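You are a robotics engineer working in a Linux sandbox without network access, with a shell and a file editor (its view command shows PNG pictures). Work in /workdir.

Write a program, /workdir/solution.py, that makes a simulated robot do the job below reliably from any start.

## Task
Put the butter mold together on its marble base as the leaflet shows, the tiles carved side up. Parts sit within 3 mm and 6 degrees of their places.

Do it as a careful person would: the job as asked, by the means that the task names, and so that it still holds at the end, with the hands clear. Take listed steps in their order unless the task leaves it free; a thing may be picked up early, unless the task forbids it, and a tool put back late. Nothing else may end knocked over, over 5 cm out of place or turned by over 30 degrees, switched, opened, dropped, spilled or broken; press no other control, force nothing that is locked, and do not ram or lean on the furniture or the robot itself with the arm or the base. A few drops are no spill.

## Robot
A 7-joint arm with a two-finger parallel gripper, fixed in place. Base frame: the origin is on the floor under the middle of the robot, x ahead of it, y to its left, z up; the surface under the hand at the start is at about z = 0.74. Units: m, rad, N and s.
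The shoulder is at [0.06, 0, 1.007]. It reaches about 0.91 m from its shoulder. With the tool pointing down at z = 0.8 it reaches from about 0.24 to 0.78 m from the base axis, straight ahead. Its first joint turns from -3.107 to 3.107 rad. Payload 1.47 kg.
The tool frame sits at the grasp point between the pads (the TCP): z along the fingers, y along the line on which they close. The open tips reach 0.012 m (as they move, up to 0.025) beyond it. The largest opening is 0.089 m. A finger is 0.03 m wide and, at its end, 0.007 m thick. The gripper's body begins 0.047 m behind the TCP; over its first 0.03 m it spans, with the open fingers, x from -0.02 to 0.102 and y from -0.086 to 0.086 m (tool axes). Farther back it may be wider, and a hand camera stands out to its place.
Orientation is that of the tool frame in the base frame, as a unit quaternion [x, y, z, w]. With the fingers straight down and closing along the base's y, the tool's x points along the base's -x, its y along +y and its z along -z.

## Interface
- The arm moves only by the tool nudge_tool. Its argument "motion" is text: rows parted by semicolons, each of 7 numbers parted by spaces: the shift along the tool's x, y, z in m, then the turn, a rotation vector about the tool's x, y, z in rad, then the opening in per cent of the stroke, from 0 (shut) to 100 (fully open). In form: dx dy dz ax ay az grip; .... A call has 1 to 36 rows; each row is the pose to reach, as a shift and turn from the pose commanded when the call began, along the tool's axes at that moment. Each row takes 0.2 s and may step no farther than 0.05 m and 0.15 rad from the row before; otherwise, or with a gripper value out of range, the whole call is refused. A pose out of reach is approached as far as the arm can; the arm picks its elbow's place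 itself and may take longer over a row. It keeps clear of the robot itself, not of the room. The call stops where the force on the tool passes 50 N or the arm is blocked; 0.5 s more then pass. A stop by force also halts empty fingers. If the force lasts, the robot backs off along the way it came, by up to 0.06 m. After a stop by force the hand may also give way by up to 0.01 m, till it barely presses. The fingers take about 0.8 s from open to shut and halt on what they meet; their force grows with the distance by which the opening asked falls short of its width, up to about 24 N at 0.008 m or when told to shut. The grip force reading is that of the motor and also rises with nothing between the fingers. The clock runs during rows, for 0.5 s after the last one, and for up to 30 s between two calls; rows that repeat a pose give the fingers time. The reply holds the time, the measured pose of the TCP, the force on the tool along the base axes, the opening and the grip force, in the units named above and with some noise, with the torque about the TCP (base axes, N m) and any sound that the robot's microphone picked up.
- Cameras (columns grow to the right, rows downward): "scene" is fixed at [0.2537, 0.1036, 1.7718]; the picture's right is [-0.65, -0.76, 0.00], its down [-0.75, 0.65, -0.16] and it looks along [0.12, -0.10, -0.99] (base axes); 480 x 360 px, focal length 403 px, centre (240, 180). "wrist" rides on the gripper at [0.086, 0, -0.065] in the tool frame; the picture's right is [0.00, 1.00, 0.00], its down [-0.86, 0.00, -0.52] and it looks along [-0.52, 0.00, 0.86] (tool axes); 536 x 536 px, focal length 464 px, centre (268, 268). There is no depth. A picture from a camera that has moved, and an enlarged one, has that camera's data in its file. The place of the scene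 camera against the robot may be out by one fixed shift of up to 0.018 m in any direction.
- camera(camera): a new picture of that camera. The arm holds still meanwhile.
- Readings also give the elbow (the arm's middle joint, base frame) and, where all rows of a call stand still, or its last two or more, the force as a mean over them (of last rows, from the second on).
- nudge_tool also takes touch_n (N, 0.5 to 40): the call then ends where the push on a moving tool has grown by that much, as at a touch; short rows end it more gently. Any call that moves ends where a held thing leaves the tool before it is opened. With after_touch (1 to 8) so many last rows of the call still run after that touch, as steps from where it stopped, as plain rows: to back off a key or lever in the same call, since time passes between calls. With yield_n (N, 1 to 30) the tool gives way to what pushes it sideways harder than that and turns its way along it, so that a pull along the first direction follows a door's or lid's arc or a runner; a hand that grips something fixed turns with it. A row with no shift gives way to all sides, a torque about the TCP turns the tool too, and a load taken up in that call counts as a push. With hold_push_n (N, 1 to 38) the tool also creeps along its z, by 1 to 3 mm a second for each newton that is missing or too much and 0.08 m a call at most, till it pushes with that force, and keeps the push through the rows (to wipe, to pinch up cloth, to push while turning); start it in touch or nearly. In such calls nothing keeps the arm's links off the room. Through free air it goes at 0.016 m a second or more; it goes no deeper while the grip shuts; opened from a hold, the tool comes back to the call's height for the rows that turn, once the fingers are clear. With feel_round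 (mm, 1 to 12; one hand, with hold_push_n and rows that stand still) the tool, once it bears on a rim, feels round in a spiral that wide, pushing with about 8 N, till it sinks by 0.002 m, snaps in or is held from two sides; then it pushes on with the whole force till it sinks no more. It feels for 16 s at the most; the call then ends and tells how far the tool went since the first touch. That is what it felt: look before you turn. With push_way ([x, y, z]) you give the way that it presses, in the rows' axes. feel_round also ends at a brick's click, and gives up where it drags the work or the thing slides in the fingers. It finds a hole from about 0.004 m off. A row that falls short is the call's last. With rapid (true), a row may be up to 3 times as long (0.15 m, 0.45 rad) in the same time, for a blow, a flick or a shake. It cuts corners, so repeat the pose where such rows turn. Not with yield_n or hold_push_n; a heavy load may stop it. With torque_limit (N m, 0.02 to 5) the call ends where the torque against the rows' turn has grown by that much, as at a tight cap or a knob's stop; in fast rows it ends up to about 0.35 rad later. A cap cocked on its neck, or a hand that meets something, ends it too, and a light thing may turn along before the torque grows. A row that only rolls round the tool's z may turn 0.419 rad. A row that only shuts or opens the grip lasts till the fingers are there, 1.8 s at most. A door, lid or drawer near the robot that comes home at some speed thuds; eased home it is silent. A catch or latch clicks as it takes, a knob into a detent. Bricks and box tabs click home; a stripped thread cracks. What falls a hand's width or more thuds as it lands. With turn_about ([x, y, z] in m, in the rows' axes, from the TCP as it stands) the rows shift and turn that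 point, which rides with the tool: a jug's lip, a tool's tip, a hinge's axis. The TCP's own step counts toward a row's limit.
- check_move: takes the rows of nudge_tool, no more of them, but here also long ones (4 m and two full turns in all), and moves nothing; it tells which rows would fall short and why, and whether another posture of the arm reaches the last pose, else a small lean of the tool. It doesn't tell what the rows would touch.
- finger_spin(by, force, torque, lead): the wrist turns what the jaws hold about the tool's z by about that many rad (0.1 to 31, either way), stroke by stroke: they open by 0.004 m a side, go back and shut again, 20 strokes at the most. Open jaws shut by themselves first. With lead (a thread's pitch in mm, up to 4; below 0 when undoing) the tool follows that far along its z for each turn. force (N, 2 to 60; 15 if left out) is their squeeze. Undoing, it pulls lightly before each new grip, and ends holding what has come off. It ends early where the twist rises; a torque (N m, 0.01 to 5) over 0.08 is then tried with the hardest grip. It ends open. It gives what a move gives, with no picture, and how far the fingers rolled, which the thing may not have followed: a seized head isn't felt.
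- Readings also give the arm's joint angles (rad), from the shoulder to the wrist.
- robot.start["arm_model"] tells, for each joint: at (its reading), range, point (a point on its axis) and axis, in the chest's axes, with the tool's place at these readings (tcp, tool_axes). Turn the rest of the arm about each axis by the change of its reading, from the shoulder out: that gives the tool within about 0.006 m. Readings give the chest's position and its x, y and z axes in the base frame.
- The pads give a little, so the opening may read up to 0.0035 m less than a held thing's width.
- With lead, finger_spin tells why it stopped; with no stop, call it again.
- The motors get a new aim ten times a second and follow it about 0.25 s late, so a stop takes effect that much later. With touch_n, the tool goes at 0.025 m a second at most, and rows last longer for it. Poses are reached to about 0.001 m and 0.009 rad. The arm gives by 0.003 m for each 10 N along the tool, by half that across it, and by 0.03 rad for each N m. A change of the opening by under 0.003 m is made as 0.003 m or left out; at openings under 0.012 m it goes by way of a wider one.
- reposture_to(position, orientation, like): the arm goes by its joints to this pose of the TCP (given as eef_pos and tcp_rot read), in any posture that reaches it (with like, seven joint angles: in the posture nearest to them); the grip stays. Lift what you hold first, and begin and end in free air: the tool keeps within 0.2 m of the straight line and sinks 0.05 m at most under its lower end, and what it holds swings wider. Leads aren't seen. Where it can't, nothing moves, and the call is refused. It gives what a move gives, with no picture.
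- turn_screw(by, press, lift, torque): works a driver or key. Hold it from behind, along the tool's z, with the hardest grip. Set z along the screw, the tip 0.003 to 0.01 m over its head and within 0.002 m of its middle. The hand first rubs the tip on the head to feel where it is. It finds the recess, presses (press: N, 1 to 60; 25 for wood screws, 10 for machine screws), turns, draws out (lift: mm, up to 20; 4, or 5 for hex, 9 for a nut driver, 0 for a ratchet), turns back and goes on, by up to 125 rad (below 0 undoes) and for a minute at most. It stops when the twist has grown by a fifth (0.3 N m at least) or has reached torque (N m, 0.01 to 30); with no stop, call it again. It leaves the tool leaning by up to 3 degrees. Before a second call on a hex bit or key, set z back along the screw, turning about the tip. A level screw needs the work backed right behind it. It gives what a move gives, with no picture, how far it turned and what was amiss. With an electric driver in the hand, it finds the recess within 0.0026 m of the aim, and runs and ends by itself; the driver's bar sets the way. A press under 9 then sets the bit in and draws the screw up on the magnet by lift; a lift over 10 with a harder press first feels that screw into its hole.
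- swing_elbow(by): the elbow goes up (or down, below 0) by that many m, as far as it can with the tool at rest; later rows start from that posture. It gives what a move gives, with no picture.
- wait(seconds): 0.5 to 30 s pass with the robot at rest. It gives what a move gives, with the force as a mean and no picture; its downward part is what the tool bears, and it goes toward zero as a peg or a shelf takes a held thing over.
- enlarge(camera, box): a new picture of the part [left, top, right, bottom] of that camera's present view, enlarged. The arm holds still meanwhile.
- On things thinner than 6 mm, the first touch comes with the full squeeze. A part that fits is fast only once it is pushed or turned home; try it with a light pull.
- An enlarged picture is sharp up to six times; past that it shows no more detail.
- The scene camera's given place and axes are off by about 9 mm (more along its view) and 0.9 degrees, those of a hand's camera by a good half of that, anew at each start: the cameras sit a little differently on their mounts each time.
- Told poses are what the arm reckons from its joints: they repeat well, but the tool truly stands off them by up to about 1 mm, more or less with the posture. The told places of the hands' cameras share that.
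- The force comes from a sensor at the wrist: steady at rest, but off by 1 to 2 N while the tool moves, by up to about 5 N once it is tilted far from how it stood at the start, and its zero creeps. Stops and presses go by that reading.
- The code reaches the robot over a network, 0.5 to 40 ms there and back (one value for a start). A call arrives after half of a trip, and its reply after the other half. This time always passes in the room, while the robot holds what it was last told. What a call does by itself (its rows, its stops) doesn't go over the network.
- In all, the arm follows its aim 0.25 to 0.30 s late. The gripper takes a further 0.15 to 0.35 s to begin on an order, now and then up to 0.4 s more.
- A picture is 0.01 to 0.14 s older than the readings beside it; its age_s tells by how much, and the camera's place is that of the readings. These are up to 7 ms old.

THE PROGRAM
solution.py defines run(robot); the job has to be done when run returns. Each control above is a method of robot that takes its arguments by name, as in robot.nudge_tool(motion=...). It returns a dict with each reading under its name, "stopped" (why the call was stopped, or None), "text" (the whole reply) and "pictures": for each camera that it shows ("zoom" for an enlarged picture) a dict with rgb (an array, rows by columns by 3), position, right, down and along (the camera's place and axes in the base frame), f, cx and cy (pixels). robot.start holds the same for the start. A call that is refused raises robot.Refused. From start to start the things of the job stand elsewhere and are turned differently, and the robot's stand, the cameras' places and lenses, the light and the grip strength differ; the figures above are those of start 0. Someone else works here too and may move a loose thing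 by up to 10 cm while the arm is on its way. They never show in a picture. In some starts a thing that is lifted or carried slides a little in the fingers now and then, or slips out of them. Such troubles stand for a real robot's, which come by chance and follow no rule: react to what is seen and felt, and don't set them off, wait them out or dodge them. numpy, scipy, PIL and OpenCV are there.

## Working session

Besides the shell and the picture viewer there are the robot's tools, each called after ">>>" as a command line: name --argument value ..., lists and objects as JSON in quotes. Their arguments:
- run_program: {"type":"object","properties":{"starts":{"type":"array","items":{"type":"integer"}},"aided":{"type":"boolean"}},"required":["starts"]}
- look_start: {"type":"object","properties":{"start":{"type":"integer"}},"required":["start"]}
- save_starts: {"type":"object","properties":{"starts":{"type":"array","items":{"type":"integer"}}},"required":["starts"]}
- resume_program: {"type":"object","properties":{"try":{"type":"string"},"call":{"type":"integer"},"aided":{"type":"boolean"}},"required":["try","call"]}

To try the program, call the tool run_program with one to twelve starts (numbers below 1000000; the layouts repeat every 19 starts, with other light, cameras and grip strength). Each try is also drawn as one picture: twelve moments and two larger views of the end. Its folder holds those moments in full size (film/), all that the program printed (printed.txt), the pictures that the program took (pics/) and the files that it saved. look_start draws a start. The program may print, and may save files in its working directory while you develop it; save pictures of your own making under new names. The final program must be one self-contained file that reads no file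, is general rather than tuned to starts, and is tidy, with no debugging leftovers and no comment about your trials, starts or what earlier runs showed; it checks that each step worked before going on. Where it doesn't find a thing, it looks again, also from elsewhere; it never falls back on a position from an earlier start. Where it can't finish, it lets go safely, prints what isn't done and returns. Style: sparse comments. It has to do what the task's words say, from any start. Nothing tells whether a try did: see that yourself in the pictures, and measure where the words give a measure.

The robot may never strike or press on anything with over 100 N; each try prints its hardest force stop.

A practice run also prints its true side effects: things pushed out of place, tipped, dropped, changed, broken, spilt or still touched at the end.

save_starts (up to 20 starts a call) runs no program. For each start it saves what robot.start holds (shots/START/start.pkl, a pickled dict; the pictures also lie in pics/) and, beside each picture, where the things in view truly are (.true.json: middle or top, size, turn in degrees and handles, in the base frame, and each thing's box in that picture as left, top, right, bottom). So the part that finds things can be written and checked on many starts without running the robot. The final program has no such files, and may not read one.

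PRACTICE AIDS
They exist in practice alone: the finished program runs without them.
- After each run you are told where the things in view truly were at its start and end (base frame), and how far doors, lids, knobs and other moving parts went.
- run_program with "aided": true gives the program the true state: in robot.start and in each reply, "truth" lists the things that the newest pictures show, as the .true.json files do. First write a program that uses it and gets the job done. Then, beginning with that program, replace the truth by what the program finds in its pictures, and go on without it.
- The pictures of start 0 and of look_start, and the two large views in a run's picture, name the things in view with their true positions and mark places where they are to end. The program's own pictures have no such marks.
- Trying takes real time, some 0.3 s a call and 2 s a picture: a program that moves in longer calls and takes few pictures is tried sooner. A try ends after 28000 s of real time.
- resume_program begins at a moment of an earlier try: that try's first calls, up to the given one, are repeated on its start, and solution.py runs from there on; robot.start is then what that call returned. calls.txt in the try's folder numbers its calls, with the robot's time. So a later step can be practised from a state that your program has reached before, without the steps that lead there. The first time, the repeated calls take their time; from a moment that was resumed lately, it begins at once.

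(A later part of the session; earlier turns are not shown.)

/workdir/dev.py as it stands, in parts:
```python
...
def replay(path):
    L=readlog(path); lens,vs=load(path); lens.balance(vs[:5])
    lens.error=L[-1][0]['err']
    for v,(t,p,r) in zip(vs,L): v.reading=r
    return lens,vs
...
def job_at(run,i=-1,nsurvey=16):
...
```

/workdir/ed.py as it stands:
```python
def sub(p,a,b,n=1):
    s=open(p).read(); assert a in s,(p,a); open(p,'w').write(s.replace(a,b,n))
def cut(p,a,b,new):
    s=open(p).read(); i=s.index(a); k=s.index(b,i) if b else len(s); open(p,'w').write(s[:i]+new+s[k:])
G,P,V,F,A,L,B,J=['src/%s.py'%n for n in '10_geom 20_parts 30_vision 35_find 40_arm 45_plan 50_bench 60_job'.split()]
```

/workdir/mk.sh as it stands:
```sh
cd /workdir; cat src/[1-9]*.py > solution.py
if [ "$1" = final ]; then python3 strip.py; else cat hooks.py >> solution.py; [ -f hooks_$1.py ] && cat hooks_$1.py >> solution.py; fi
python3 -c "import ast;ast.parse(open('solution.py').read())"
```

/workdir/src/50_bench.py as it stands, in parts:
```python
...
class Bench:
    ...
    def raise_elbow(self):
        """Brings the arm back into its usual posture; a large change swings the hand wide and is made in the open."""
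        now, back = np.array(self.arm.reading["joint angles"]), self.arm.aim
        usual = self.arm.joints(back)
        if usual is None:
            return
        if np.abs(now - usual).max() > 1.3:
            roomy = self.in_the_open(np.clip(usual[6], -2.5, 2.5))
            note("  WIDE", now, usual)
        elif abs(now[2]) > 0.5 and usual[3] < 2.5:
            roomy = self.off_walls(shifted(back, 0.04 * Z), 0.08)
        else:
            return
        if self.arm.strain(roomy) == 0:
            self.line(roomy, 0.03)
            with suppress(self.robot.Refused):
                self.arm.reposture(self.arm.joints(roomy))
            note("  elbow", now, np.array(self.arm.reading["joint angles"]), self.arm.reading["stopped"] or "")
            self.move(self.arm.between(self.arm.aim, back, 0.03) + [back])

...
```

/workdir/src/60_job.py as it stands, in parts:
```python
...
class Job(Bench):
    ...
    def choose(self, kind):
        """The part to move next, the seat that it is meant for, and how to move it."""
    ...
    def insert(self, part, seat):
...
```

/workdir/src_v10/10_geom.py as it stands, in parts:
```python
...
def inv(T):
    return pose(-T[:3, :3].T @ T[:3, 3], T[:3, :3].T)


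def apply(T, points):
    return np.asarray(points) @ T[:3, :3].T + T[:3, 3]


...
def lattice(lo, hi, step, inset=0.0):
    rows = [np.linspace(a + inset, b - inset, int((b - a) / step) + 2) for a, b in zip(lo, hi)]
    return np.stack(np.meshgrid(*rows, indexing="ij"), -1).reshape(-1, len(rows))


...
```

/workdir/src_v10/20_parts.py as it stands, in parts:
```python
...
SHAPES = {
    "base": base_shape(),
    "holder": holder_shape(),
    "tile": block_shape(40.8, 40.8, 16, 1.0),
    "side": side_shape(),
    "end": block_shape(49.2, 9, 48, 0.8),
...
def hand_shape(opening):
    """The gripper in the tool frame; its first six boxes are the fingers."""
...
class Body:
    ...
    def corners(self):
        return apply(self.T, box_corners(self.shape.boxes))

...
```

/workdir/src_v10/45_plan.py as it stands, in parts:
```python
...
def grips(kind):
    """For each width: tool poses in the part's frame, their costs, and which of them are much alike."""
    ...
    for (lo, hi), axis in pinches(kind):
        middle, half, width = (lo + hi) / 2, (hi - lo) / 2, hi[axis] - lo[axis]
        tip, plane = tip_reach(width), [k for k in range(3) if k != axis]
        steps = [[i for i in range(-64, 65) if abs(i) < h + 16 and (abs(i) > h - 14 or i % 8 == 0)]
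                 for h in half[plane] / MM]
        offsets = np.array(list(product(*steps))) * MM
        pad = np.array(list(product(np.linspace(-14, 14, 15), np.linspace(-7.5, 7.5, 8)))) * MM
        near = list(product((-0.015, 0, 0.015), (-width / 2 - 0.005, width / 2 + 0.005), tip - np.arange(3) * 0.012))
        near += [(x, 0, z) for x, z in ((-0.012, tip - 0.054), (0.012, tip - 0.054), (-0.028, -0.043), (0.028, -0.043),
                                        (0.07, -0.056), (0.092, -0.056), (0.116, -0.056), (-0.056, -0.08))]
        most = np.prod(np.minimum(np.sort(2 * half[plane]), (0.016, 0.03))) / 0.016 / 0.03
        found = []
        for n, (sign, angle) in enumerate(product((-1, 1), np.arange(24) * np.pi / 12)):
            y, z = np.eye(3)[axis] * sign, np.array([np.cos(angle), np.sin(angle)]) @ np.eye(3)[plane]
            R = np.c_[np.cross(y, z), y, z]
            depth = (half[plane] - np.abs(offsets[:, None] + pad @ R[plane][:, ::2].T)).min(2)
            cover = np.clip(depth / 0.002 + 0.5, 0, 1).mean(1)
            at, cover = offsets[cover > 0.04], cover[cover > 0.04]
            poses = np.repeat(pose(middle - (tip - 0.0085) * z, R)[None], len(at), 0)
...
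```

```bash
cd /workdir && sed -n 1640,2012p solution.py
```

```text
            self.steady(views)
            if not local or self.holder and np.linalg.norm(self.holder.centre - middle) < 0.22:
                self.follow_holder(views, middle, 0.3 if local else 0.6)
            found += self.pick_out(kind, views, middle, 0.2 if local else 0.6, last, guesses)
            self.adopt(found, least)

    def follow_holder(self, views, middle, half):
        """Finds the holder anew if it no longer fits where it stood; the boards in it go along."""
        old, others = self.holder, self.bodies(self.holder)
        boards = [p for p in self.parts if old and p.kind in BOARDS and in_slot(p, old)]
        new, fit = settle(old, seen_in(old, views), others) if old and seen_in(old, views) else (None, 0)
        if fit < 0.6:
            others = [b for b in others if b not in boards]
            new = find_holder(views, self.table, middle, half, others, max(fit + 0.15, 0.4))
        if new:
            for board in boards:
                board.T = new.T @ inv(old.T) @ board.T
            self.holder = new

    def lose(self, part, guesses=()):
        """Forgets where a part is and looks for it again."""
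        usual = self.headroom
        self.headroom = max(np.ptp(part.corners[..., 2]), usual)
        self.parts.remove(part)
        self.hunt(part.kind, part, guesses)
        self.headroom = usual

    # ---- fitting

    def place_mold(self, T):
        self.base.T = upright(*apply(T, 0.04 * Z) - 0.04 * Z, heading(T))
        for part in self.mold()[1:]:
            part.T = self.seat_pose(part.kind, part.seat)

    def fit_mold(self, view, most=0.02):
        """Updates the pose of the base and of all that is seated on it; False if it has moved by more than most."""
        self.place_mold(shifted(self.base.T, Z * (self.table - self.base.T[2, 3]) / 2))
        mold = self.mold()
        blockers = self.bodies(*mold) + ([Body(self.held.kind, view.tool @ self.hold)] if self.held else [])
        frame, sigma = shifted(self.base.T, 0.04 * Z), [0.005, 0.005, 0.0007, 0.002, 0.002, 0.03]
        fits = [Fit(mold, [view], frame, sigma, blockers, reach) for reach in (None, [0.009, 0.009, 0, 0, 0, 0.05])]
        fit = fits[int(fits[1].support > fits[0].support + 0.03)]
        if fit.support < 0.42 or fit.count < 40 or np.linalg.norm(fit.twist[:2]) > most:
            return False
        self.place_mold(fit.D @ self.base.T)
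        return True

    def find_mold(self):
        """Looks for the base, with all that is seated on it, around the place where it stood."""
        mold, frame, views = self.mold(), shifted(self.base.T, 0.04 * Z), []

        def fitted(T, spreads):
            D = T @ inv(frame)
            fit = Fit(moved(mold, D), views, T, [0.005, 0.005, 0.001, 0.002, 0.002, 0.05], spreads=spreads)
            return (fit.support - 0.3) * np.sqrt(fit.count), fit.D @ T, fit

        for distance, skew in ((0.44, 0), (0.36, 0.2)):
            views += self.around(self.base.centre, distance, 4, skew)
            guesses = [frame @ upright(x, y, 0, yaw)
                       for x, y in product((-0.08, 0, 0.08), repeat=2) for yaw in np.linspace(-0.5, 0.5, 5)]
            guesses = [search(moved(mold, T @ inv(frame)), views, T, [0.042, 0.042, 0, 0, 0, 0.13]) @ T
                       for T in guesses] + [frame]
            guesses = [T for _, T, _ in sorted((fitted(T, (2.5,)) for T in guesses), key=lambda r: -r[0])[:3]]
            # The compartments look alike, so a fit may be out by one of them.
            guesses = [T @ pose(X * i * PITCH * MM) for T in guesses for i in (-1, 0, 1)]
            _, T, fit = max((fitted(T, SPREADS) for T in guesses), key=first)
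            if fit.support > 0.55 and fit.count > 300:
                return self.place_mold(T @ pose(-0.04 * Z))
        raise Stuck("the marble base is no longer to be seen")

    def fit_between_pads(self, body, view, starts, sigma, reach, blockers):
        """The best fit, with its merit, of a pinched part that may be shifted and turned in the plane of the pads."""
        pads, options = upright(*apply(view.tool, 0.017 * Z), hand_yaw(view.tool)), []
        for sunk in starts:
            fit = Fit(moved([body], pose(-sunk * Z)), [view], pads, sigma, blockers, reach)
            D = fit.D @ pose(-sunk * Z)
            wood = woodiness(moved([body], D)[0], [view], blockers)[0]
            merit = 0.55 * fit.cross_support + 0.45 * fit.support - 0.5 * (1 - wood)
            fit.twist = untwist(inv(pads) @ D @ pads)
            merit -= 8 * abs(fit.twist[0]) + 0.1 * np.tanh(abs(fit.twist[4]) / 0.04)
            options.append((merit, inv(view.tool) @ D @ body.T, fit))
        return max(options, key=first)

    def fit_hold(self, view):
        """Updates the held part's pose in the hand, which is as it was grasped unless it has plainly slid."""
        body, mold = Body(self.held.kind, view.tool @ self.grasp), self.mold()
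        sigma = [0.0007, 0.0004, 0.0005, 0.004, 0.006, 0.005]
        merit, self.hold, fit = max((self.fit_between_pads(body, view, [0], sigma, reach, mold)
                                     for reach in (None, [0, 0.001, 0, 0, 0, 0])), key=first)
        if fit.cross_support < 0.75:
            starts = np.arange(-4, 25, 4) * MM
            wide = max((self.fit_between_pads(body, view, starts, [x, 0.0003, 0.003, 0.003, turn / 2 + 0.01, 0.003],
                                              [x, 0, 0.002, 0, turn, 0], mold)
                        for x, turn in ((0.001, 0), (0.007, 0), (0.005, 0.35))), key=first)
            slide = wide[2].twist
            plain = slide[2] < -2 * MM or abs(slide[4]) > 0.04 or np.linalg.norm(slide[:3]) > 4.2 * MM
            if plain and wide[0] > merit + 0.15:
                self.grasp = self.hold = wide[1]


# ---------------------------------------------------------------- the job

HOVER = 0.004
TAKES_PER_PART = 12


class Job(Bench):
    # ---- picking

    def choose(self, kind):
        """The part to move next, the seat that it is meant for, and how to move it."""
        parts = [p for p in self.parts if p.kind == kind and p.seat is None]
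        seats = {s: self.seat_pose(kind, s) for s in self.open_seats(kind)}
        picks = {p: self.planner.picks(kind, p.T, self.bodies(p)) for p in parts}
        plans = {(p, s): self.planner.carry(kind, p.T, picks[p], seats[s], self.bodies(p), True)
                 for p, s in product(parts, seats)}

        def effort(pair):
            return min(plans[pair].cost, 20) + 0.3 * np.linalg.norm(pair[0].centre - seats[pair[1]][:3, 3])

        pairings = (list(zip(parts, order)) for order in permutations(seats))
        for part, seat in sorted(min(pairings, key=lambda pairs: sum(map(effort, pairs))), key=effort):
            plan = plans[part, seat]
            if plan.cost > FAIR:
                plan = self.planner.way(kind, part.T, seats[seat], self.bodies(part), 4)
            if np.isfinite(plan.cost):
                return part, seat, plan
        raise Stuck("the next %s %s" % (NAMES[kind], "cannot be grasped where it lies" if parts else "was not found"))

    def confirm(self, part, view):
        """Fits a loose part to a close picture; True if it lies as the plan assumed."""
        others = self.bodies(part)
        seen, quality = settle(part, [view], others, 0.007)
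        if quality < (0.45 if part.sure else 0.68):
            self.lose(part, [seen])
            return False
        if part.kind == "tile":
            seen.T = carved_side_out(seen, [view], others)
        change = untwist(inv(part.T) @ seen.T)
        part.T = seen.T
        return np.linalg.norm(change[:3]) < 0.005 and np.linalg.norm(change[3:]) < 0.15

    def take(self, part, plan):
        """Looks at the part again and picks it up; False if that has to be planned anew."""
        arm, grasp = self.arm, part.T @ plan.grip
        arm.opening = plan.width + plan.spare
        back = 0.15 * max(np.sin(hand_lean(grasp)), 0) * rot(Z * hand_yaw(grasp))[:, 0]
        stands = [self.off_walls(shifted(grasp, 0.09 * Z - share * back), 0.012) for share in (1, 0.7, 0.4, 0)]
        if self.travel(next(filter(self.can_stand, stands), stands[-1])):
            self.planner.failed.append(grasp)
            return False
        view = self.look()
        if not self.confirm(part, view):
            return False
        grasp = part.T @ plan.grip
        target = arm.aim_for(grasp, view.tool)
        above = self.lifted(target)
        path = arm.between(arm.aim, above, 0.005) + arm.between(above, target, 0.005)
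        self.move(path, touch_n=5)
        arrived = np.linalg.norm((arm.measured() - grasp)[:3, 3]) < 0.0025
        if arrived and np.ptp(part.corners[..., 2]) < 0.007:
            self.touch_down(plan)
        if arrived and self.pinch(part, plan):
            return True
        self.planner.failed.append(grasp)
        arm.grip(max(plan.width + plan.spare, arm.width))
        self.move(self.rise(0.05))
        return False

    def touch_down(self, plan):
        """Sets the fingertips so that, as they shut, they sweep the surface on which a thin part lies."""
        arm, free = self.arm, self.arm.force[2]
        self.line(shifted(arm.aim, -0.007 * Z), MM, touch_n=3)
        arm.unload(free)
        self.move([shifted(arm.aim, Z * MM * np.round((tip_reach(plan.width) - tip_reach(arm.width)) / MM - 0.3))] * 2)

    def pinch(self, part, plan):
        """Shuts the fingers and checks, by their opening and by sight, that they have the part."""
        self.arm.grip(0)
        if not -0.004 < self.arm.width - plan.width < 0.002:
            return False
        square = (SHAPES[part.kind].hi[0] * 2 + SHAPES[part.kind].hi[2]) / 2
        if part.kind in BOARDS and plan.width > 0.04 and (self.arm.width > square) != (plan.width > square):
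            # Only the fingers can tell a board's width from its height.
            part.T = part.T @ spun(part.kind, Y, np.pi / 2)
            return False
        view, others = self.look(), self.bodies(part)
        off = untwist(inv(part.T @ plan.grip) @ view.tool)
        body = Body(part.kind, view.tool @ twist([-off[0], 0, -off[2], 0, -off[4], 0]) @ inv(plan.grip) @ plan.turn)
        sigma = [0.0004, 0.0006, 0.004, 0.006, 0.005]
        merit, hold, fit = max((self.fit_between_pads(body, view, [0], [x, *sigma], [2 * x, y, 0, 0, 0, 0], others)
                                for x, y in ((0.0007, 0), (0.002, 0.001), (0.01, 0.001))), key=first)
        if merit < 0.05 and fit.count > 20:
            return False
        self.grasp = self.hold = hold
        self.held, self.held_width = part, self.arm.width
        return True

    # ---- placing

    def release(self):
        self.held.T, self.held.sure = self.arm.measured() @ self.hold, False
        self.held = None
        self.arm.grip(self.held_width + RELEASE_SPARE)
        self.move(self.rise(0.08))
        self.arm.resume()

    def align(self, kind, seat):
        """Brings the held part just over its seat, by sight."""
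        arm, entry = self.arm, STEPS[kind][1] * MM
        for _ in range(3):
            self.travel(shifted(self.seat_pose(kind, seat), Z * (entry + 0.04)) @ inv(self.hold))
            view = self.look()
            self.fit_hold(view)
            if self.fit_mold(view, 0.005):
                break
            self.find_mold()
        for step in range(4):
            want = shifted(self.seat_pose(kind, seat), Z * (entry + HOVER)) @ inv(self.hold)
            target = arm.aim_for(want, view.tool, self.hold[:3, 3])
            error = untwist(inv(arm.aim) @ target)
            if step and np.abs(target - arm.aim)[:2, 3].max() < MM / 2 and not np.any(np.abs(error[3:]) > 1e-4):
                break
            self.move(arm.between(arm.aim, target, 0.01) + [target], touch_n=5)
            if step < 2 or np.linalg.norm(error[:3]) > 0.002:
                view = self.look()
                self.fit_hold(view)
                self.fit_mold(view)
            else:
                break

    def descend(self, bottom, force):
        """Goes down till something stops the hand; returns how far it then is above the bottom."""
        left = self.arm.measured()[2, 3] - bottom
        self.line(shifted(self.arm.aim, -Z * max(left + 0.003, MM)), 0.002 if left < 0.025 else 0.003, touch_n=force)
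        return self.arm.measured()[2, 3] - bottom

    def rub(self, effort):
        """Moves a caught part round under a light push: in a small circle, a wider one, or a spiral."""
        arm, down = self.arm, (-self.arm.aim[2, :3]).tolist()
        if effort < 2:
            ring = [np.round((1.2 + effort) * rot(Z * a)[:, 0]) * MM for a in np.arange(20) * np.pi / 8]
            self.move([shifted(arm.aim, d) for d in ring] + [arm.aim] * 2, hold_push_n=6, push_way=down)
        else:
            self.move([arm.aim] * 3, hold_push_n=8, feel_round=3, push_way=down)

    def lower(self, kind, seat):
        """Lets the held part down into its seat; True once it is down."""
        free, bottom = self.arm.force[2], (self.seat_pose(kind, seat) @ inv(self.hold))[2, 3]
        left, effort = self.descend(bottom, 4), 0
        while effort < 3 and left > (min(0.45 * STEPS[kind][1], 4) if effort < 2 else 4) * MM:
            self.rub(effort)
            self.arm.unload(free)
            before, left = left, self.descend(bottom, 6)
            effort += before - left < 0.004
        return left < 0.006

    def insert(self, part, seat):
        for _ in range(3):
            self.align(part.kind, seat)
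            if self.lower(part.kind, seat):
                self.release()
                return self.check_seat(part, seat)
            self.find_mold()
        self.put_aside()

    def check_seat(self, part, seat):
        """Counts the part as seated if it shows there: plainly in one picture, or else in several."""
        views = [self.look()]
        if not self.fit_mold(views[0]):
            self.find_mold()
            views = []
        ideal = Body(part.kind, self.seat_pose(part.kind, seat))
        fit, astray = self.fit_seat(ideal, views, self.bodies(part))
        if astray or fit.support < 0.8 or fit.cross_support < 0.55:
            views += self.around(ideal.centre, 0.26, 3)
            self.steady(views)
            fit, astray = self.fit_seat(ideal, views, self.bodies(part))
        if astray:
            part.T, part.sure = astray.T, True
        elif fit.support > 0.5:
            part.T, part.seat = ideal.T, seat
        else:
            self.lose(part, [ideal])

    def fit_seat(self, ideal, views, others):
        """How a seated part fits the pictures, and the part as it stands proud or askew if that fits better."""
        frame = upright(*ideal.centre, heading(ideal.T))
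        there = Fit([ideal], views, frame, [0.0005, 0.0005, 0.0004, 0.004, 0.004, 0.01], others,
                    [0.0007, 0.0007, 0, 0, 0, 0])
        free = max((Fit([ideal], views, frame, [0.01, 0.003, 0.006, 0.08, 0.08, 0.05], others, reach) for reach in
                    ([0.003, 0.003, 0.007, 0, 0, 0], [0.024, 0.002, 0.003, 0, 0, 0])), key=lambda fit: fit.support)
        seen = moved([ideal], free.D)[0]
        off = (seen.corners - ideal.corners)[..., 2].max() > 2.2 * MM or np.linalg.norm(free.twist[:2]) > 2.5 * MM
        return there, seen if off and free.support > max(there.support + 0.07, 0.6) else None

    def set_down(self, goal):
        part = self.held
        self.travel(goal @ inv(self.hold))
        view = self.look()
        self.fit_hold(view)
        target = self.arm.aim_for(goal @ inv(self.hold), view.tool, self.hold[:3, 3])
        above = shifted(target, Z * (self.arm.aim[2, 3] - target[2, 3]))
        self.line(above, 0.01)
        if not self.line(shifted(target, 0.01 * Z), 0.005, touch_n=4):
            self.line(shifted(target, -0.015 * Z), 0.002, touch_n=3)
        self.release()
        part.T = at_rest(part, self.table)

    def put_aside(self):
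        """Stands the held part on the table, as it hangs in the hand."""
        part, T = self.held, self.arm.measured() @ self.hold

        def effort(spot):
            tool = spot @ inv(self.hold)
            return (min(self.planner.posture(tool), 50) + np.linalg.norm(untwist(inv(T) @ spot))
                    + self.planner.overhang(self.envelope(tool)) / 0.003)

        spots = self.planner.spots(part.kind, up_side(T), T[:3, 3], self.bodies())
        self.set_down(min(spots, key=effort, default=part.T))

    def step(self, kind):
        if self.missing(kind) == len(self.open_seats(kind)):
            self.hunt(kind)
        part, seat, plan = self.choose(kind)
        try:
            if self.take(part, plan):
                self.leave_edge()
                if plan.seating:
                    self.insert(part, seat)
                else:
                    self.set_down(plan.goal)
        except Slipped:
            back = Body(kind, part.T)
            part.T, self.held = self.arm.measured() @ self.hold, None
            self.lose(part, [back])

    def work(self):
        self.survey()
        for kind in STEPS:
            self.hunt(kind)
        for kind in STEPS:
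            for _ in range(TAKES_PER_PART * len(STEPS[kind][0])):
                if self.open_seats(kind):
                    self.step(kind)
            if self.open_seats(kind):
                raise Stuck("the next %s would not go in" % NAMES[kind])
        self.inspect()

    def inspect(self):
        """A last look at the whole mold."""
        for view in self.around(self.base.centre + 0.04 * Z, 0.3, 1):
            if not self.fit_mold(view):
                print("The finished mold does not look as it should.")

    def withdraw(self):
        """Lets go of whatever is held and takes the hand away."""
        try:
            if self.held:
                self.put_aside()
        except Slipped:
            self.held = None
        self.move(self.rise(0.05) or [self.arm.aim])


def run(robot):
    job = Job(robot)
    try:
        job.work()
    except (Stuck, robot.Refused) as trouble:
        left = ["%d x %s" % (len(job.open_seats(kind)), NAMES[kind]) for kind in STEPS if job.open_seats(kind)]
        print("Not finished, because %s. Still to be placed: %s." % (trouble, ", ".join(left)))
    job.withdraw()
```

```bash
cd /workdir && ls runs | tail -12; D=$(ls -d runs/*041*207* | head -1); echo $D; ls $D; grep -n "approach" -B3 -A1 $D/notes.txt | cut -c1-220 | head -70
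```

```text
040_start166
040_start167
040_start168
040_start169
040_start170
040_start171
041_start200
041_start201
041_start204
041_start207
041_start211
041_start212
runs/041_start207
calls.txt
film
film.png
log.pkl
notes.txt
pics
printed.txt
solution.py
start.pkl
124-[80]   set down True [-0.1 -0.   0.1] [-0.1 -0.5  0.7]
125-[80] side [132.9 509.4 838.9] seat None cost 4.0 lean 0 > 0 +x +x w48 t 633.7
126-[81]   seen [-0.1 -0.  -0.6 -1.1 -1.2  1.1] 0.99
127:[81]   approach stopped [ 0.2 -0.5  0.3] [ 0.1  0.2 37.7]
128-[81] side [132.9 510.  838.8] seat None cost 4.7 lean 0 > -0 +x +x w48 t 648.4
129-[82]   seen [-0.7  0.8  0.2  4.8  1.1  1.6] 0.96
130:[82]   approach stopped [-0.1 -0.6  0.8] [ 0.7  0.8 38.5]
131-[82] side [132.2 509.8 838.1] seat None cost 4.1 lean 15 > 15 +x +x w48 t 667.7
132-[83]   seen [-0.3 -0.9 -0.3 -5.7  0.6 -3. ] 0.94
133:[83]   approach stopped [-0.1 -0.4  1.1] [ 0.3 -1.1 40.4]
134-[83] side [132.9 510.1 837.9] seat None cost 4.8 lean 15 > 15 +x +x w48 t 687.0
135-[84]   seen [ 0.3  0.5  0.2 -0.  -0.1  0.6] 0.91
136:[84]   approach stopped [-0.3 -1.1  0.4] [-0.  -0.4 40. ]
137-[84] side [132.4 509.9 838.1] seat None cost 4.1 lean -0 > 0 +x +x w48 t 707.2
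138-[85]   seen [ 0.3 -0.5 -0.4  0.5 -1.6  0.3] 1.0
139:[85]   approach stopped [-0.2 -0.8  0.6] [-0.8  0.1 54.3]
140-[85] side [132.9 510.2 838.4] seat None cost 4.1 lean -0 > 0 +x +x w48 t 724.9
141-[86]   seen [ 0.   0.4 -0.   1.7  0.  -0.7] 0.99
142:[86]   approach stopped [-0.4 -0.9  0.4] [ 0.3  0.1 22.3]
143-[86] side [132.5 510.3 838.4] seat None cost 4.8 lean 0 > -0 +x +x w48 t 738.0
144-[87]   seen [-0.1  0.4  0.2  0.2  1.2  1.6] 0.94
145:[87]   approach stopped [-0.1 -1.   0.7] [-0.9  0.2 54.4]
146-[87] side [132.1 510.1 838.3] seat None cost 4.8 lean 0 > -0 +x +x w48 t 757.0
147-[88]   seen [-0.   0.2  0.2 -0.7  0.1  1.1] 0.96
148:[88]   approach stopped [-0.2 -0.8  1.1] [ 0.3 -1.  22.3]
149-[88] side [131.9 509.9 838.3] seat None cost 4.8 lean 15 > 15 +x +x w48 t 771.4
150-[89]   seen [ 0.1 -0.7  0.1  1.8  0.2  1.4] 0.84
151:[89]   approach stopped [-0.4 -1.1  1.6] [-0.  -0.4 27.6]
152-[89] side [132.7 509.8 838.4] seat None cost 4.4 lean 30 > 30 +x +x w48 t 788.5
```

```bash
cd /workdir && cat hooks.py | head -150; cat dev.py | head -80
```

```text
import pickle as _pk, time as _time
np.set_printoptions(precision=1, suppress=True, linewidth=200)
_LOG = []
_LF = open("log.pkl", "wb")
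_T = {"cam": 0.0, "move": 0.0, "n": 0}
_NOTES = open("notes.txt", "w")
def note(*words):
    print("[%d]" % (len(_LOG) - 1), *words, file=_NOTES, flush=True)
def _look(self):
    t0 = _time.time()
    p = self.robot.camera(camera="wrist")["pictures"]["wrist"]
    _T["cam"] += _time.time() - t0
    view = View(p, self.lens, self.arm.width)
    self.lens.learn_mount(inv(self.arm.measured()) @ view.told)
    _LOG.append(0)
    _pk.dump((dict(err=self.lens.error, mount=self.lens.mount, bodies=[(b.kind, b.T.copy(), b.seat) for b in self.bodies()], held=self.held and (self.held.kind, self.hold.copy())), p, {k: v for k, v in self.arm.reading.items() if k not in ("pictures", "text")}), _LF)
    _LF.flush()
    view.n = len(_LOG) - 1
    return view
Bench.look = _look
_send = Arm.send
def _timed(self, *a, **k):
    t0 = _time.time()
    r = _send(self, *a, **k)
    _T["move"] += _time.time() - t0
    _T["n"] += 1
    _T["sim"] = self.reading["time"]
    return r
Arm.send = _timed
_run = run
def run(robot):
    t0 = _time.time()
    _pk.dump(dict(robot.start), open("start.pkl", "wb"))
    try:
        _run(robot)
    finally:
        note("wall", round(_time.time() - t0), {k: round(v) for k, v in _T.items()}, "MB", __import__("resource").getrusage(0).ru_maxrss // 1024)
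import sys,pickle,json,time,glob
for f in sorted(glob.glob('/workdir/src/[1-9]*.py')): exec(compile(open(f).read(),f,'exec'))
from PIL import Image
np.set_printoptions(precision=2,suppress=True,linewidth=200)
KINDS={'marble mold base':'base','carved tile':'tile','grooved side':'side','end board':'end','thin divider':'divider','pinned clamp':'clamp','triple presser':'presser','slotted holder':'holder'}
def truth_bodies(things):
    out=[]
    for t in things:
        k=KINDS.get(t['name'])
        if k: out.append(Body(k,upright(*t['centre'][:2],t['foot_top_z'][0],np.radians(t['yaw']+(90 if k in('end','divider','clamp') else 0)))))
    return out
def truth(s): return truth_bodies(json.load(open(f'/workdir/shots/{s%19}/pics/000_scene.true.json'))['things'])
def readlog(path):
    f=open(path,'rb'); L=[]
    try:
        while 1: L.append(pickle.load(f))
    except EOFError: pass
    return L[0] if isinstance(L[0],list) else L
def load(path,lens=None):
    lens=lens or Lens(); vs=[]
    for t,p,r in readlog(path):
        v=View(p,lens,r['grip_width']); v.rgb=p['rgb']; v.tag=t
        lens.learn_mount(inv(pose(r['eef_pos'],Rotation.from_quat(r['tcp_rot']).as_matrix()))@v.told); vs.append(v)
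    lens.balance(vs)
    return lens,vs
def draw(v,groups,blockers=(),s=1,hand=False,gain=1.2):
    im=cv2.resize(np.clip(getattr(v,"rgb",v.image)*float(gain),0,255).astype(np.uint8),None,fx=s,fy=s,interpolation=cv2.INTER_CUBIC)
    for g in groups:
        g=g if isinstance(g,list) else [g]
        P,uv,n=v.outline(g,[b for b in blockers if b not in g])
        if len(P)==0: continue
        off,ok=v.match(uv,n,1.0); ok&=abs(off)<.9
        for p,o in zip(uv,ok): cv2.circle(im,tuple(int(x) for x in (((p+.5)*s-.5)*16).round()),10 if s<2 else 14,(0,255,255) if o else (255,0,255),-1,cv2.LINE_AA,4)
    if hand:
        cs,_=cv2.findContours(cv2.resize(1-v.mask([]),None,fx=s,fy=s),cv2.RETR_LIST,cv2.CHAIN_APPROX_NONE); cv2.drawContours(im,cs,-1,(0,255,0))
    return im
def sheet(ims,cols,out):
    H=max(i.shape[0] for i in ims);W=max(i.shape[1] for i in ims)
    ims=[np.pad(i,((0,H-i.shape[0]),(0,W-i.shape[1]),(0,0))) for i in ims]
    while len(ims)%cols: ims.append(np.zeros_like(ims[0]))
    Image.fromarray(np.vstack([np.hstack(ims[i:i+cols]) for i in range(0,len(ims),cols)])).save('/workdir/v/'+out)
def replay(path):
    L=readlog(path); lens,vs=load(path); lens.balance(vs[:5])
    lens.error=L[-1][0]['err']
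    for v,(t,p,r) in zip(vs,L): v.reading=r
    return lens,vs
def state(v,nxt=None):
    t=(nxt or v).tag; bs=[]
    for k,T,s in t['bodies']:
        b=Body(k,T); b.seat=s; bs.append(b)
    held=Body(t['held'][0],v.tool@t['held'][1]) if t['held'] else None
    return bs,held
def show(vs,idx,cols=3,out='a.png',s=1,after=False,gain=1.2,plain=False):
    ims=[]
    for i in idx:
        v=vs[i]; bs,held=state(v,vs[i+1] if after and i+1<len(vs) and bool(vs[i+1].tag['held'])==bool(v.tag['held']) else None)
        al=bs+([held] if held else [])
        im=draw(v,[] if plain else al,al,s,gain=gain); cv2.putText(im,str(i),(5,22),0,.7,(255,255,0),2); ims.append(im)
    sheet(ims,cols,out)
class FakeRobot:
    def __init__(s,start): s.start=start
def job_at(run,i=-1,nsurvey=16):
    s=int(run.split('start')[1]); lens,vs=replay('runs/%s/log.pkl'%run)
    import os
    st=pickle.load(open('runs/%s/start.pkl'%run if os.path.exists('runs/%s/start.pkl'%run) else 'shots/%d/start.pkl'%(s%19),'rb'))
    j=Job(FakeRobot(st)); j.lens=lens
    def setb(bs):
        j.base=bs[0]; j.holder=next((b for b in bs if b.kind=='holder'),None); j.parts=[b for b in bs if b.kind not in('base','holder')]
    setb(state(vs[min(nsurvey,len(vs)-1)])[0]); j.table=j.base.T[2,3]
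    j.planner=Planner(j.arm,Floor(vs[:nsurvey],j.table,j.base,j.bodies()))
    setb(state(vs[i])[0]); j.arm.reading=vs[i].reading; j.arm.aim=j.arm.measured()
    return j,vs
def floor_pic(j,extra=()):
    f=j.planner.floor; im=np.zeros(f.depth.shape+(3,),np.uint8); im[f.free]=200; im[f.depth>0]=(140,60,60)
    for b in j.bodies()+list(extra):
        for c in b.corners: cv2.fillConvexPoly(im,cv2.convexHull(f.cells(c)),(200,120,40) if b.kind not in('base','holder') else (120,120,220))
    cv2.circle(im,tuple(int(v) for v in f.cells(np.r_[SHOULDER,0])),20,(255,255,0),1)
    return np.ascontiguousarray(im.transpose(1,0,2)[::-1,::-1])
def note(*w): print(*w)
def desc(j,part,plan):
```

```bash
cd /workdir && sed -n 112,175p runs/041_start207/notes.txt | cut -c1-200; grep -n "t=6[3-9]\|time.* 6[3-9][0-9]\.\| 6[4-9][0-9]\.[0-9] s" runs/041_start207/calls.txt | cut -c1-200 | head -30; head -5 runs/041_start207/calls.txt | cut -c1-300
```

```text
[71] side [136.  754.1 746.4] seat None cost 5.9 lean -30 > 60 -y +x w48 t 501.5
[72]   seen [-0.  -0.1 -0.3  2.6 -0.7  0.6] 0.99
[73]   pinch 47.9 [ 0.3  0.   0.1 -0.7  1.5  1.8] 0.88 334
[73]   stopped: stopped in row 10: the held thing left the tool; the commanded pose is now the measured one [-0.1 -0.4  0.1] 28.400000000000002
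[73]   SLIPPED [136.  725.4 844.7]
[73]   hunt side 0 [0.1 0.7 0.8]
[73]   elbow [ 1.7  0.7 -0.6  1.2  0.5  1.3  1.9] [ 1.3  0.6 -0.   1.1  0.1  1.3  2.1] 
[75]   elbow [ 0.4  0.4  1.1  2.1  0.2  0.2 -0.8] [ 1.4  0.2  0.   1.9  0.9  0.5 -1.3] 
[77]   found side [135.4 739.9 746.3] up [-0. -1. -0.] 1.0
[77] side [135.4 739.9 746.3] seat None cost 7.3 lean -15 > 75 -y +x w48 t 569.0
[78]   seen [ 0.1 -0.  -0.2  0.8 -0.7  0.7] 1.0
[79]   pinch 47.9 [ 0.3  0.   0.2  0.9  0.8 -1.3] 0.9 386
[80]   set down True [-0.1 -0.   0.1] [-0.1 -0.5  0.7]
[80] side [132.9 509.4 838.9] seat None cost 4.0 lean 0 > 0 +x +x w48 t 633.7
[81]   seen [-0.1 -0.  -0.6 -1.1 -1.2  1.1] 0.99
[81]   approach stopped [ 0.2 -0.5  0.3] [ 0.1  0.2 37.7]
[81] side [132.9 510.  838.8] seat None cost 4.7 lean 0 > -0 +x +x w48 t 648.4
[82]   seen [-0.7  0.8  0.2  4.8  1.1  1.6] 0.96
[82]   approach stopped [-0.1 -0.6  0.8] [ 0.7  0.8 38.5]
[82] side [132.2 509.8 838.1] seat None cost 4.1 lean 15 > 15 +x +x w48 t 667.7
[83]   seen [-0.3 -0.9 -0.3 -5.7  0.6 -3. ] 0.94
[83]   approach stopped [-0.1 -0.4  1.1] [ 0.3 -1.1 40.4]
[83] side [132.9 510.1 837.9] seat None cost 4.8 lean 15 > 15 +x +x w48 t 687.0
[84]   seen [ 0.3  0.5  0.2 -0.  -0.1  0.6] 0.91
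[84]   approach stopped [-0.3 -1.1  0.4] [-0.  -0.4 40. ]
[84] side [132.4 509.9 838.1] seat None cost 4.1 lean -0 > 0 +x +x w48 t 707.2
[85]   seen [ 0.3 -0.5 -0.4  0.5 -1.6  0.3] 1.0
[85]   approach stopped [-0.2 -0.8  0.6] [-0.8  0.1 54.3]
[85] side [132.9 510.2 838.4] seat None cost 4.1 lean -0 > 0 +x +x w48 t 724.9
[86]   seen [ 0.   0.4 -0.   1.7  0.  -0.7] 0.99
[86]   approach stopped [-0.4 -0.9  0.4] [ 0.3  0.1 22.3]
[86] side [132.5 510.3 838.4] seat None cost 4.8 lean 0 > -0 +x +x w48 t 738.0
[87]   seen [-0.1  0.4  0.2  0.2  1.2  1.6] 0.94
[87]   approach stopped [-0.1 -1.   0.7] [-0.9  0.2 54.4]
[87] side [132.1 510.1 838.3] seat None cost 4.8 lean 0 > -0 +x +x w48 t 757.0
[88]   seen [-0.   0.2  0.2 -0.7  0.1  1.1] 0.96
[88]   approach stopped [-0.2 -0.8  1.1] [ 0.3 -1.  22.3]
[88] side [131.9 509.9 838.3] seat None cost 4.8 lean 15 > 15 +x +x w48 t 771.4
[89]   seen [ 0.1 -0.7  0.1  1.8  0.2  1.4] 0.84
[89]   approach stopped [-0.4 -1.1  1.6] [-0.  -0.4 27.6]
[89] side [132.7 509.8 838.4] seat None cost 4.4 lean 30 > 30 +x +x w48 t 788.5
[90]   seen [-0.2  0.4 -0.2  2.9  1.  -0.9] 0.79
[91]   pinch 47.9 [-0.2 -0.1 -0.1  1.9 -2.6  0.5] 0.92 116
[91]   inland 28 [14.1 14.2 13.1]
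[92]   hold 0.03 0.0 wide [  1.8  -0.  -11.8   4.8 -39.7   0.2] 0.84 0.88
[92]   SLID
[92]   set down True [0.6 0.1 0.4] [0.  0.3 0.4]
[92] side [123.4 568.3 838.9] seat 1 cost 2.1 lean 75 > -15 +x +z w13 t 825.6
[93]   seen [-0.2  0.5 -0.7 -3.7 -0.3  1. ] 0.93
[94]   pinch 13.3 [-0.5 -0.   0.3  3.6  1.4  0.5] 0.48 144
[95]   hold 0.4 0.36 wide [-1.3  0.1 -1.6  0.  13.5  2.4] 0.5 0.41
[95]   steer [ -0.7  -1.  -51.8] [-0.1  0.2  0.3]
[96]   hold 0.47 0.41 wide [-1.5  0.1 -1.6  0.  11.5  2.6] 0.65 0.64
[96]   steer [ 1.3 -0.2  0.7] [-0.1  0.1  0.1]
[97]   hold 0.45 0.41 wide [-1.1  0.1 -1.6 -0.   4.7  2. ] 0.55 0.55
[97]   steer [-0.7 -0.1 -0.5] [-0.1  0.3  0.2]
[97]   down 11.8 [ 1.3 -1.7  0. ]
[97]   felt 0 [ 2.8 -3.2  4. ] 
[97]   down 0.3 [ 1.5 -2.9  1.5]
[98]   seated 0.93 0.88 1 free [-1.3  0.1 -1.1 13.4  7.4 -0.5]  0.98
[98] end [505.7 293.1 769.2] seat 0 cost 0.0 lean 0 > -0 +z +z w9 t 872.2
[99]   seen [-0.3 -0.1  0.4  2.9  4.8 -0.2] 0.94
[100]   pinch 9.4 [-0.2  0.1 -0.5 -1.   2.6  0.2] 0.93 122
[101]   steer [  0.3  -0.8 -37. ] [ 0.   0.2 -0.2]
247:247 641.1 s nudge_tool
248:248 641.2 s camera
249:249 646.1 s nudge_tool
250:250 646.9 s nudge_tool
251:251 648.4 s nudge_tool
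252:252 660.2 s nudge_tool
253:253 660.3 s camera
254:254 665.3 s nudge_tool
255:255 666.1 s nudge_tool
256:256 667.7 s nudge_tool
257:257 678.2 s nudge_tool
258:258 678.2 s camera
259:259 684.6 s nudge_tool
260:260 685.4 s nudge_tool
261:261 687.0 s nudge_tool
262:262 698.2 s nudge_tool
263:263 698.2 s camera
1 1.4 s nudge_tool
2 5.2 s nudge_tool
3 8.6 s nudge_tool
4 8.6 s camera
5 10.4 s nudge_tool
```

```bash
cd /workdir && cat > /tmp/q.py <<'E'
exec(open('dev.py').read())
lens,vs=replay('runs/041_start207/log.pkl')
for i in range(80,94):
    r=vs[i].reading
    print(i, np.array(r['eef_pos'])*1000, np.array(r['joint angles']), np.array(r['elbow'])*1000, r['grip_width'], r['force'])
E
python3 /tmp/q.py
```

```text
80 [153.8 509.2 942.8] [ 0.89  0.72  0.09  1.48  0.94  1.84 -2.34] [ 202.2  184.  1192.9] 0.0479 [0.0, -0.3, -0.7]
81 [130.  508.7 980.2] [ 1.34  0.14  0.1   1.84 -0.02  1.17 -1.7 ] [  75.9   90.9 1289.9] 0.0644 [-0.1, -0.7, 0.1]
82 [132.6 509.8 980.3] [ 1.44  0.14 -0.02  1.83  0.    1.17  1.43] [  73.    91.9 1289.9] 0.0644 [0.2, -0.7, -0.1]
83 [165.7 509.  982.2] [ 1.29  0.21 -0.03  1.74  0.26  1.28 -1.97] [  93.   106.9 1282.9] 0.0644 [-0.4, -0.5, 0.2]
84 [ 98.4 510.4 981.9] [ 1.37  0.14  0.25  1.85 -0.32  1.19  1.74] [  64.9   90.9 1289.9] 0.0644 [-0.3, -0.7, -0.1]
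85 [136.4 509.7 979.1] [ 1.15  0.15  0.3   1.82 -0.05  1.18 -1.68] [  84.9   93.  1289.1] 0.0644 [-0.4, -0.7, 0.1]
86 [128.8 509.3 979. ] [ 1.22  0.14  0.24  1.84 -0.04  1.16 -1.67] [  79.9   90.  1290. ] 0.0644 [0.0, -0.9, 0.1]
87 [130.1 509.6 979.2] [ 1.29  0.14  0.15  1.84 -0.02  1.16  1.45] [  78.    90.8 1290. ] 0.0644 [-0.2, -0.4, 0.0]
88 [133.2 510.3 979.4] [ 1.34  0.14  0.1   1.83 -0.01  1.16  1.44] [  77.   92. 1290.] 0.0644 [-0.1, -0.9, 0.1]
89 [ 81.1 510.3 982.6] [ 1.46  0.14  0.19  1.84 -0.31  1.2   1.77] [  60.1   92.  1290. ] 0.0644 [0.1, -0.8, 0.5]
90 [218.3 508.7 984.1] [ 1.13  0.39 -0.08  1.51  0.48  1.53 -2.18] [ 131.9  143.  1258. ] 0.0644 [0.0, -0.5, 0.5]
91 [143.9 510.1 850.3] [ 1.23  0.43 -0.02  1.85  0.56  1.13 -2.24] [ 117.9  160.  1251. ] 0.0479 [0.0, -0.2, 0.1]
92 [128.6 560.  943.2] [ 1.4   0.12 -0.03  2.11  0.64  0.59 -1.2 ] [  76.   85. 1292.] 0.0479 [-0.2, -0.5, -0.7]
93 [ -9.8 494.  990.6] [ 1.73 -0.06  0.26  2.23 -1.01  0.97  1.88] [  41.9   29.9 1303. ] 0.0284 [0.0, -0.9, 0.0]
```

```bash
cd /workdir && cat > /tmp/q.py <<'E'
exec(open('dev.py').read())
j,vs=job_at('041_start207',81,24)
p,s,plan=j.choose('side')
T=p.T@plan.grip
print(T[:3,3]*1000, p.corners[...,2].max(), plan.cost, plan.width)
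print('part in tool', Body('side',inv(plan.grip)).corners.reshape(-1,3).min(0)*1000, Body('side',inv(plan.grip)).corners.reshape(-1,3).max(0)*1000)
# how many planned grips have the part inside the hand's boxes
for kind in ('tile','side','end','divider','clamp','presser'):
    for width,poses,cost,group in grips(kind):
        H=hand_shape(width)
        pts=np.concatenate([lattice(lo,hi,0.004,0.0005) for lo,hi in SHAPES[kind].bulk])
        idx=np.random.default_rng(0).permutation(len(poses))[:1500]
        bad=0; worst=[]
        for i in idx:
            q=apply(inv(poses[i].astype(float)),pts)[:,None]
            B=H.boxes[6:]
            ins=((q>B[:,0])&(q<B[:,1])).all(2).any(0)
            if ins.any(): bad+=1; worst.append((round(float(cost[i]),1),tuple(np.flatnonzero(ins)+6)))
        print(kind,width,len(poses),bad/len(idx),sorted(worst)[:4])
E
time python3 /tmp/q.py
```

```text
[128.89 509.36 853.73] 0.9379057367207145 4.013899635059335 0.048
part in tool [-10.5  -24.   -84.18] [  2.5   24.   113.82]
tile 0.0408 80202 0.0 []
tile 0.0408 80202 0.0 []
tile 0.016 100432 0.007333333333333333 [(1.1, (np.int64(6),)), (1.1, (np.int64(6),)), (1.1, (np.int64(6),)), (1.2, (np.int64(6),))]
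side 0.013 16172 0.0033333333333333335 [(0.5, (np.int64(9),)), (0.6, (np.int64(9),)), (1.3, (np.int64(6),)), (1.3, (np.int64(6),))]
side 0.048 19750 0.13133333333333333 [(0.6, (np.int64(6), np.int64(7))), (0.6, (np.int64(6), np.int64(7))), (0.6, (np.int64(6), np.int64(7))), (0.6, (np.int64(6), np.int64(7)))]
end 0.0492 63864 0.011333333333333334 [(3.3, (np.int64(6),)), (3.5, (np.int64(6),)), (3.6, (np.int64(6),)), (3.6, (np.int64(6),))]
end 0.009 93614 0.0013333333333333333 [(0.3, (np.int64(6),)), (0.4, (np.int64(6),))]
end 0.048 65004 0.010666666666666666 [(4.0, (np.int64(6),)), (4.0, (np.int64(6),)), (4.6, (np.int64(6),)), (4.8, (np.int64(6),))]
divider 0.0492 53288 0.008 [(3.7, (np.int64(6),)), (3.7, (np.int64(6),)), (3.7, (np.int64(6),)), (3.7, (np.int64(6),))]
divider 0.005 93614 0.0013333333333333333 [(0.3, (np.int64(6),)), (0.3, (np.int64(6),))]
divider 0.048 54590 0.01 [(4.0, (np.int64(6),)), (4.2, (np.int64(6),)), (4.7, (np.int64(6),)), (4.7, (np.int64(6),))]
clamp 0.068 42544 0.0 []
clamp 0.012 66498 0.028 [(0.6, (np.int64(6),)), (0.7, (np.int64(6),)), (0.7, (np.int64(6),)), (0.7, (np.int64(6),))]
clamp 0.012 53836 0.020666666666666667 [(1.3, (np.int64(6),)), (1.7, (np.int64(6),)), (2.2, (np.int64(6),)), (2.3, (np.int64(6),))]
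presser 0.022 10448 0.0 []
presser 0.0406 43440 0.01 [(2.1, (np.int64(6),)), (2.9, (np.int64(6),)), (2.9, (np.int64(6),)), (3.7, (np.int64(6),))]
presser 0.058 41304 0.0033333333333333335 [(0.8, (np.int64(6), np.int64(7))), (0.8, (np.int64(6), np.int64(7))), (0.8, (np.int64(6), np.int64(7))), (1.1, (np.int64(6),))]
real	0m39.635s
user	0m39.673s
sys	0m0.940s
```

```bash
cd /workdir && python3 - <<'E'
import sys; sys.path.insert(0,'/workdir')
from ed import *
sub(L,'''        near += [(x, 0, z) for x, z in ((-0.012, tip - 0.054), (0.012, tip - 0.054), (-0.028, -0.043), (0.028, -0.043),
                                        (0.07, -0.056), (0.092, -0.056), (0.116, -0.056), (-0.056, -0.08))]
''','''        near += [(x, 0, tip - 0.054) for x in np.linspace(-0.012, 0.012, 5)] + [(-0.056, 0, -0.08)]
        near += [(x, 0, -0.043) for x in (-0.028, -0.02, 0.02, 0.028)]
        near += [(x, 0, -0.056) for x in np.linspace(0.07, 0.116, 5)]
''')
E
time python3 /tmp/q.py; tail -c 200 src/35_find.py | cat -A | tail -4; head -3 src/40_arm.py | cat -A; tail -n 5 src/40_arm.py | cat -A;  head -3 src/45_plan.py | cat -A; cat strip.py
```

```text
[132.89 500.86 917.63] 0.9379057367207145 4.820708852367971 0.013
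part in tool [-38.28  -6.5  -25.31] [102.28   6.5  170.16]
tile 0.0408 79500 0.0 []
tile 0.0408 79500 0.0 []
tile 0.016 98440 0.0 []
side 0.013 16008 0.0 []
side 0.048 17718 0.042 [(0.7, (np.int64(9),)), (0.7, (np.int64(9),)), (0.8, (np.int64(9),)), (0.8, (np.int64(9),))]
end 0.0492 62288 0.0 []
end 0.009 92710 0.0 []
end 0.048 63272 0.0 []
divider 0.0492 52032 0.0 []
divider 0.005 92710 0.0 []
divider 0.048 53078 0.0 []
clamp 0.068 42544 0.0 []
clamp 0.012 63796 0.0 []
clamp 0.012 51968 0.0 []
presser 0.022 10432 0.0 []
presser 0.0406 42510 0.0 []
presser 0.058 40668 0.0 []
$
    def at(self, chart, points):$
        cells = np.clip(self.cells(points), 0, len(chart) - 1)$
        return chart[cells[..., 1], cells[..., 0]]$
$
# ---------------------------------------------------------------- arm$
$
$
    def grip(self, opening):$
        self.opening = opening$
        self.send([self.aim])$
$
$
$
# ---------------------------------------------------------------- planning grasps$
import re
s=open('/workdir/solution.py').read()
s=s.replace('def note(*words):\n    pass\n\n\n','')
s=re.sub(r'^ *note\(.*\n','',s,flags=re.M)
open('/workdir/solution.py','w').write(s)
real	0m36.328s
user	0m36.447s
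sys	0m0.927s
```

```bash
cd /workdir && python3 - <<'E'
import sys; sys.path.insert(0,'/workdir')
from ed import *
sub(L,'''        near += [(x, 0, -0.056) for x in np.linspace(0.07, 0.116, 5)]
''','''        near += [(x, 0, -0.056) for x in np.linspace(0.07, 0.116, 5)] + [(0.066, 0, z) for z in (-0.068, -0.08, -0.092)]
''')
s=open(F).read().rstrip('\n')+'\n\n'; open(F,'w').write(s)
s=open(A).read().rstrip('\n')+'\n'; open(A,'w').write(s)
E
time python3 /tmp/q.py; sh mk.sh final; python3 lint.py; awk 'length>120' solution.py; grep -n "note\b" solution.py; python3 - <<'E'
import re
s=open('/workdir/solution.py').read()
for m in re.finditer(r'(\n+)# -{20}',s): print(len(m.group(1)),end=' ')
print([s.count('\n',0,m.start()) for m in re.finditer(r'\n{4,}',s)])
E
```

```text
[132.89 500.86 917.63] 0.9379057367207145 4.820708852367971 0.013
part in tool [-38.28  -6.5  -25.31] [102.28   6.5  170.16]
tile 0.0408 79500 0.0 []
tile 0.0408 79500 0.0 []
tile 0.016 98440 0.0 []
side 0.013 16008 0.0 []
side 0.048 17084 0.004 [(3.7, (np.int64(8),)), (3.7, (np.int64(8),)), (5.7, (np.int64(8),)), (5.8, (np.int64(8),))]
end 0.0492 62288 0.0 []
end 0.009 92710 0.0 []
end 0.048 63272 0.0 []
divider 0.0492 52032 0.0 []
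divider 0.005 92710 0.0 []
divider 0.048 53078 0.0 []
clamp 0.068 42544 0.0 []
clamp 0.012 63796 0.0 []
clamp 0.012 51968 0.0 []
presser 0.022 10432 0.0 []
presser 0.0406 42510 0.0 []
presser 0.058 40668 0.0 []
unused __lt__
attrs set()
undefined k top
undefined axis top
undefined i top
3 3 3 3 3 3 3 3 []
real	0m42.148s
user	0m41.443s
sys	0m0.925s
```

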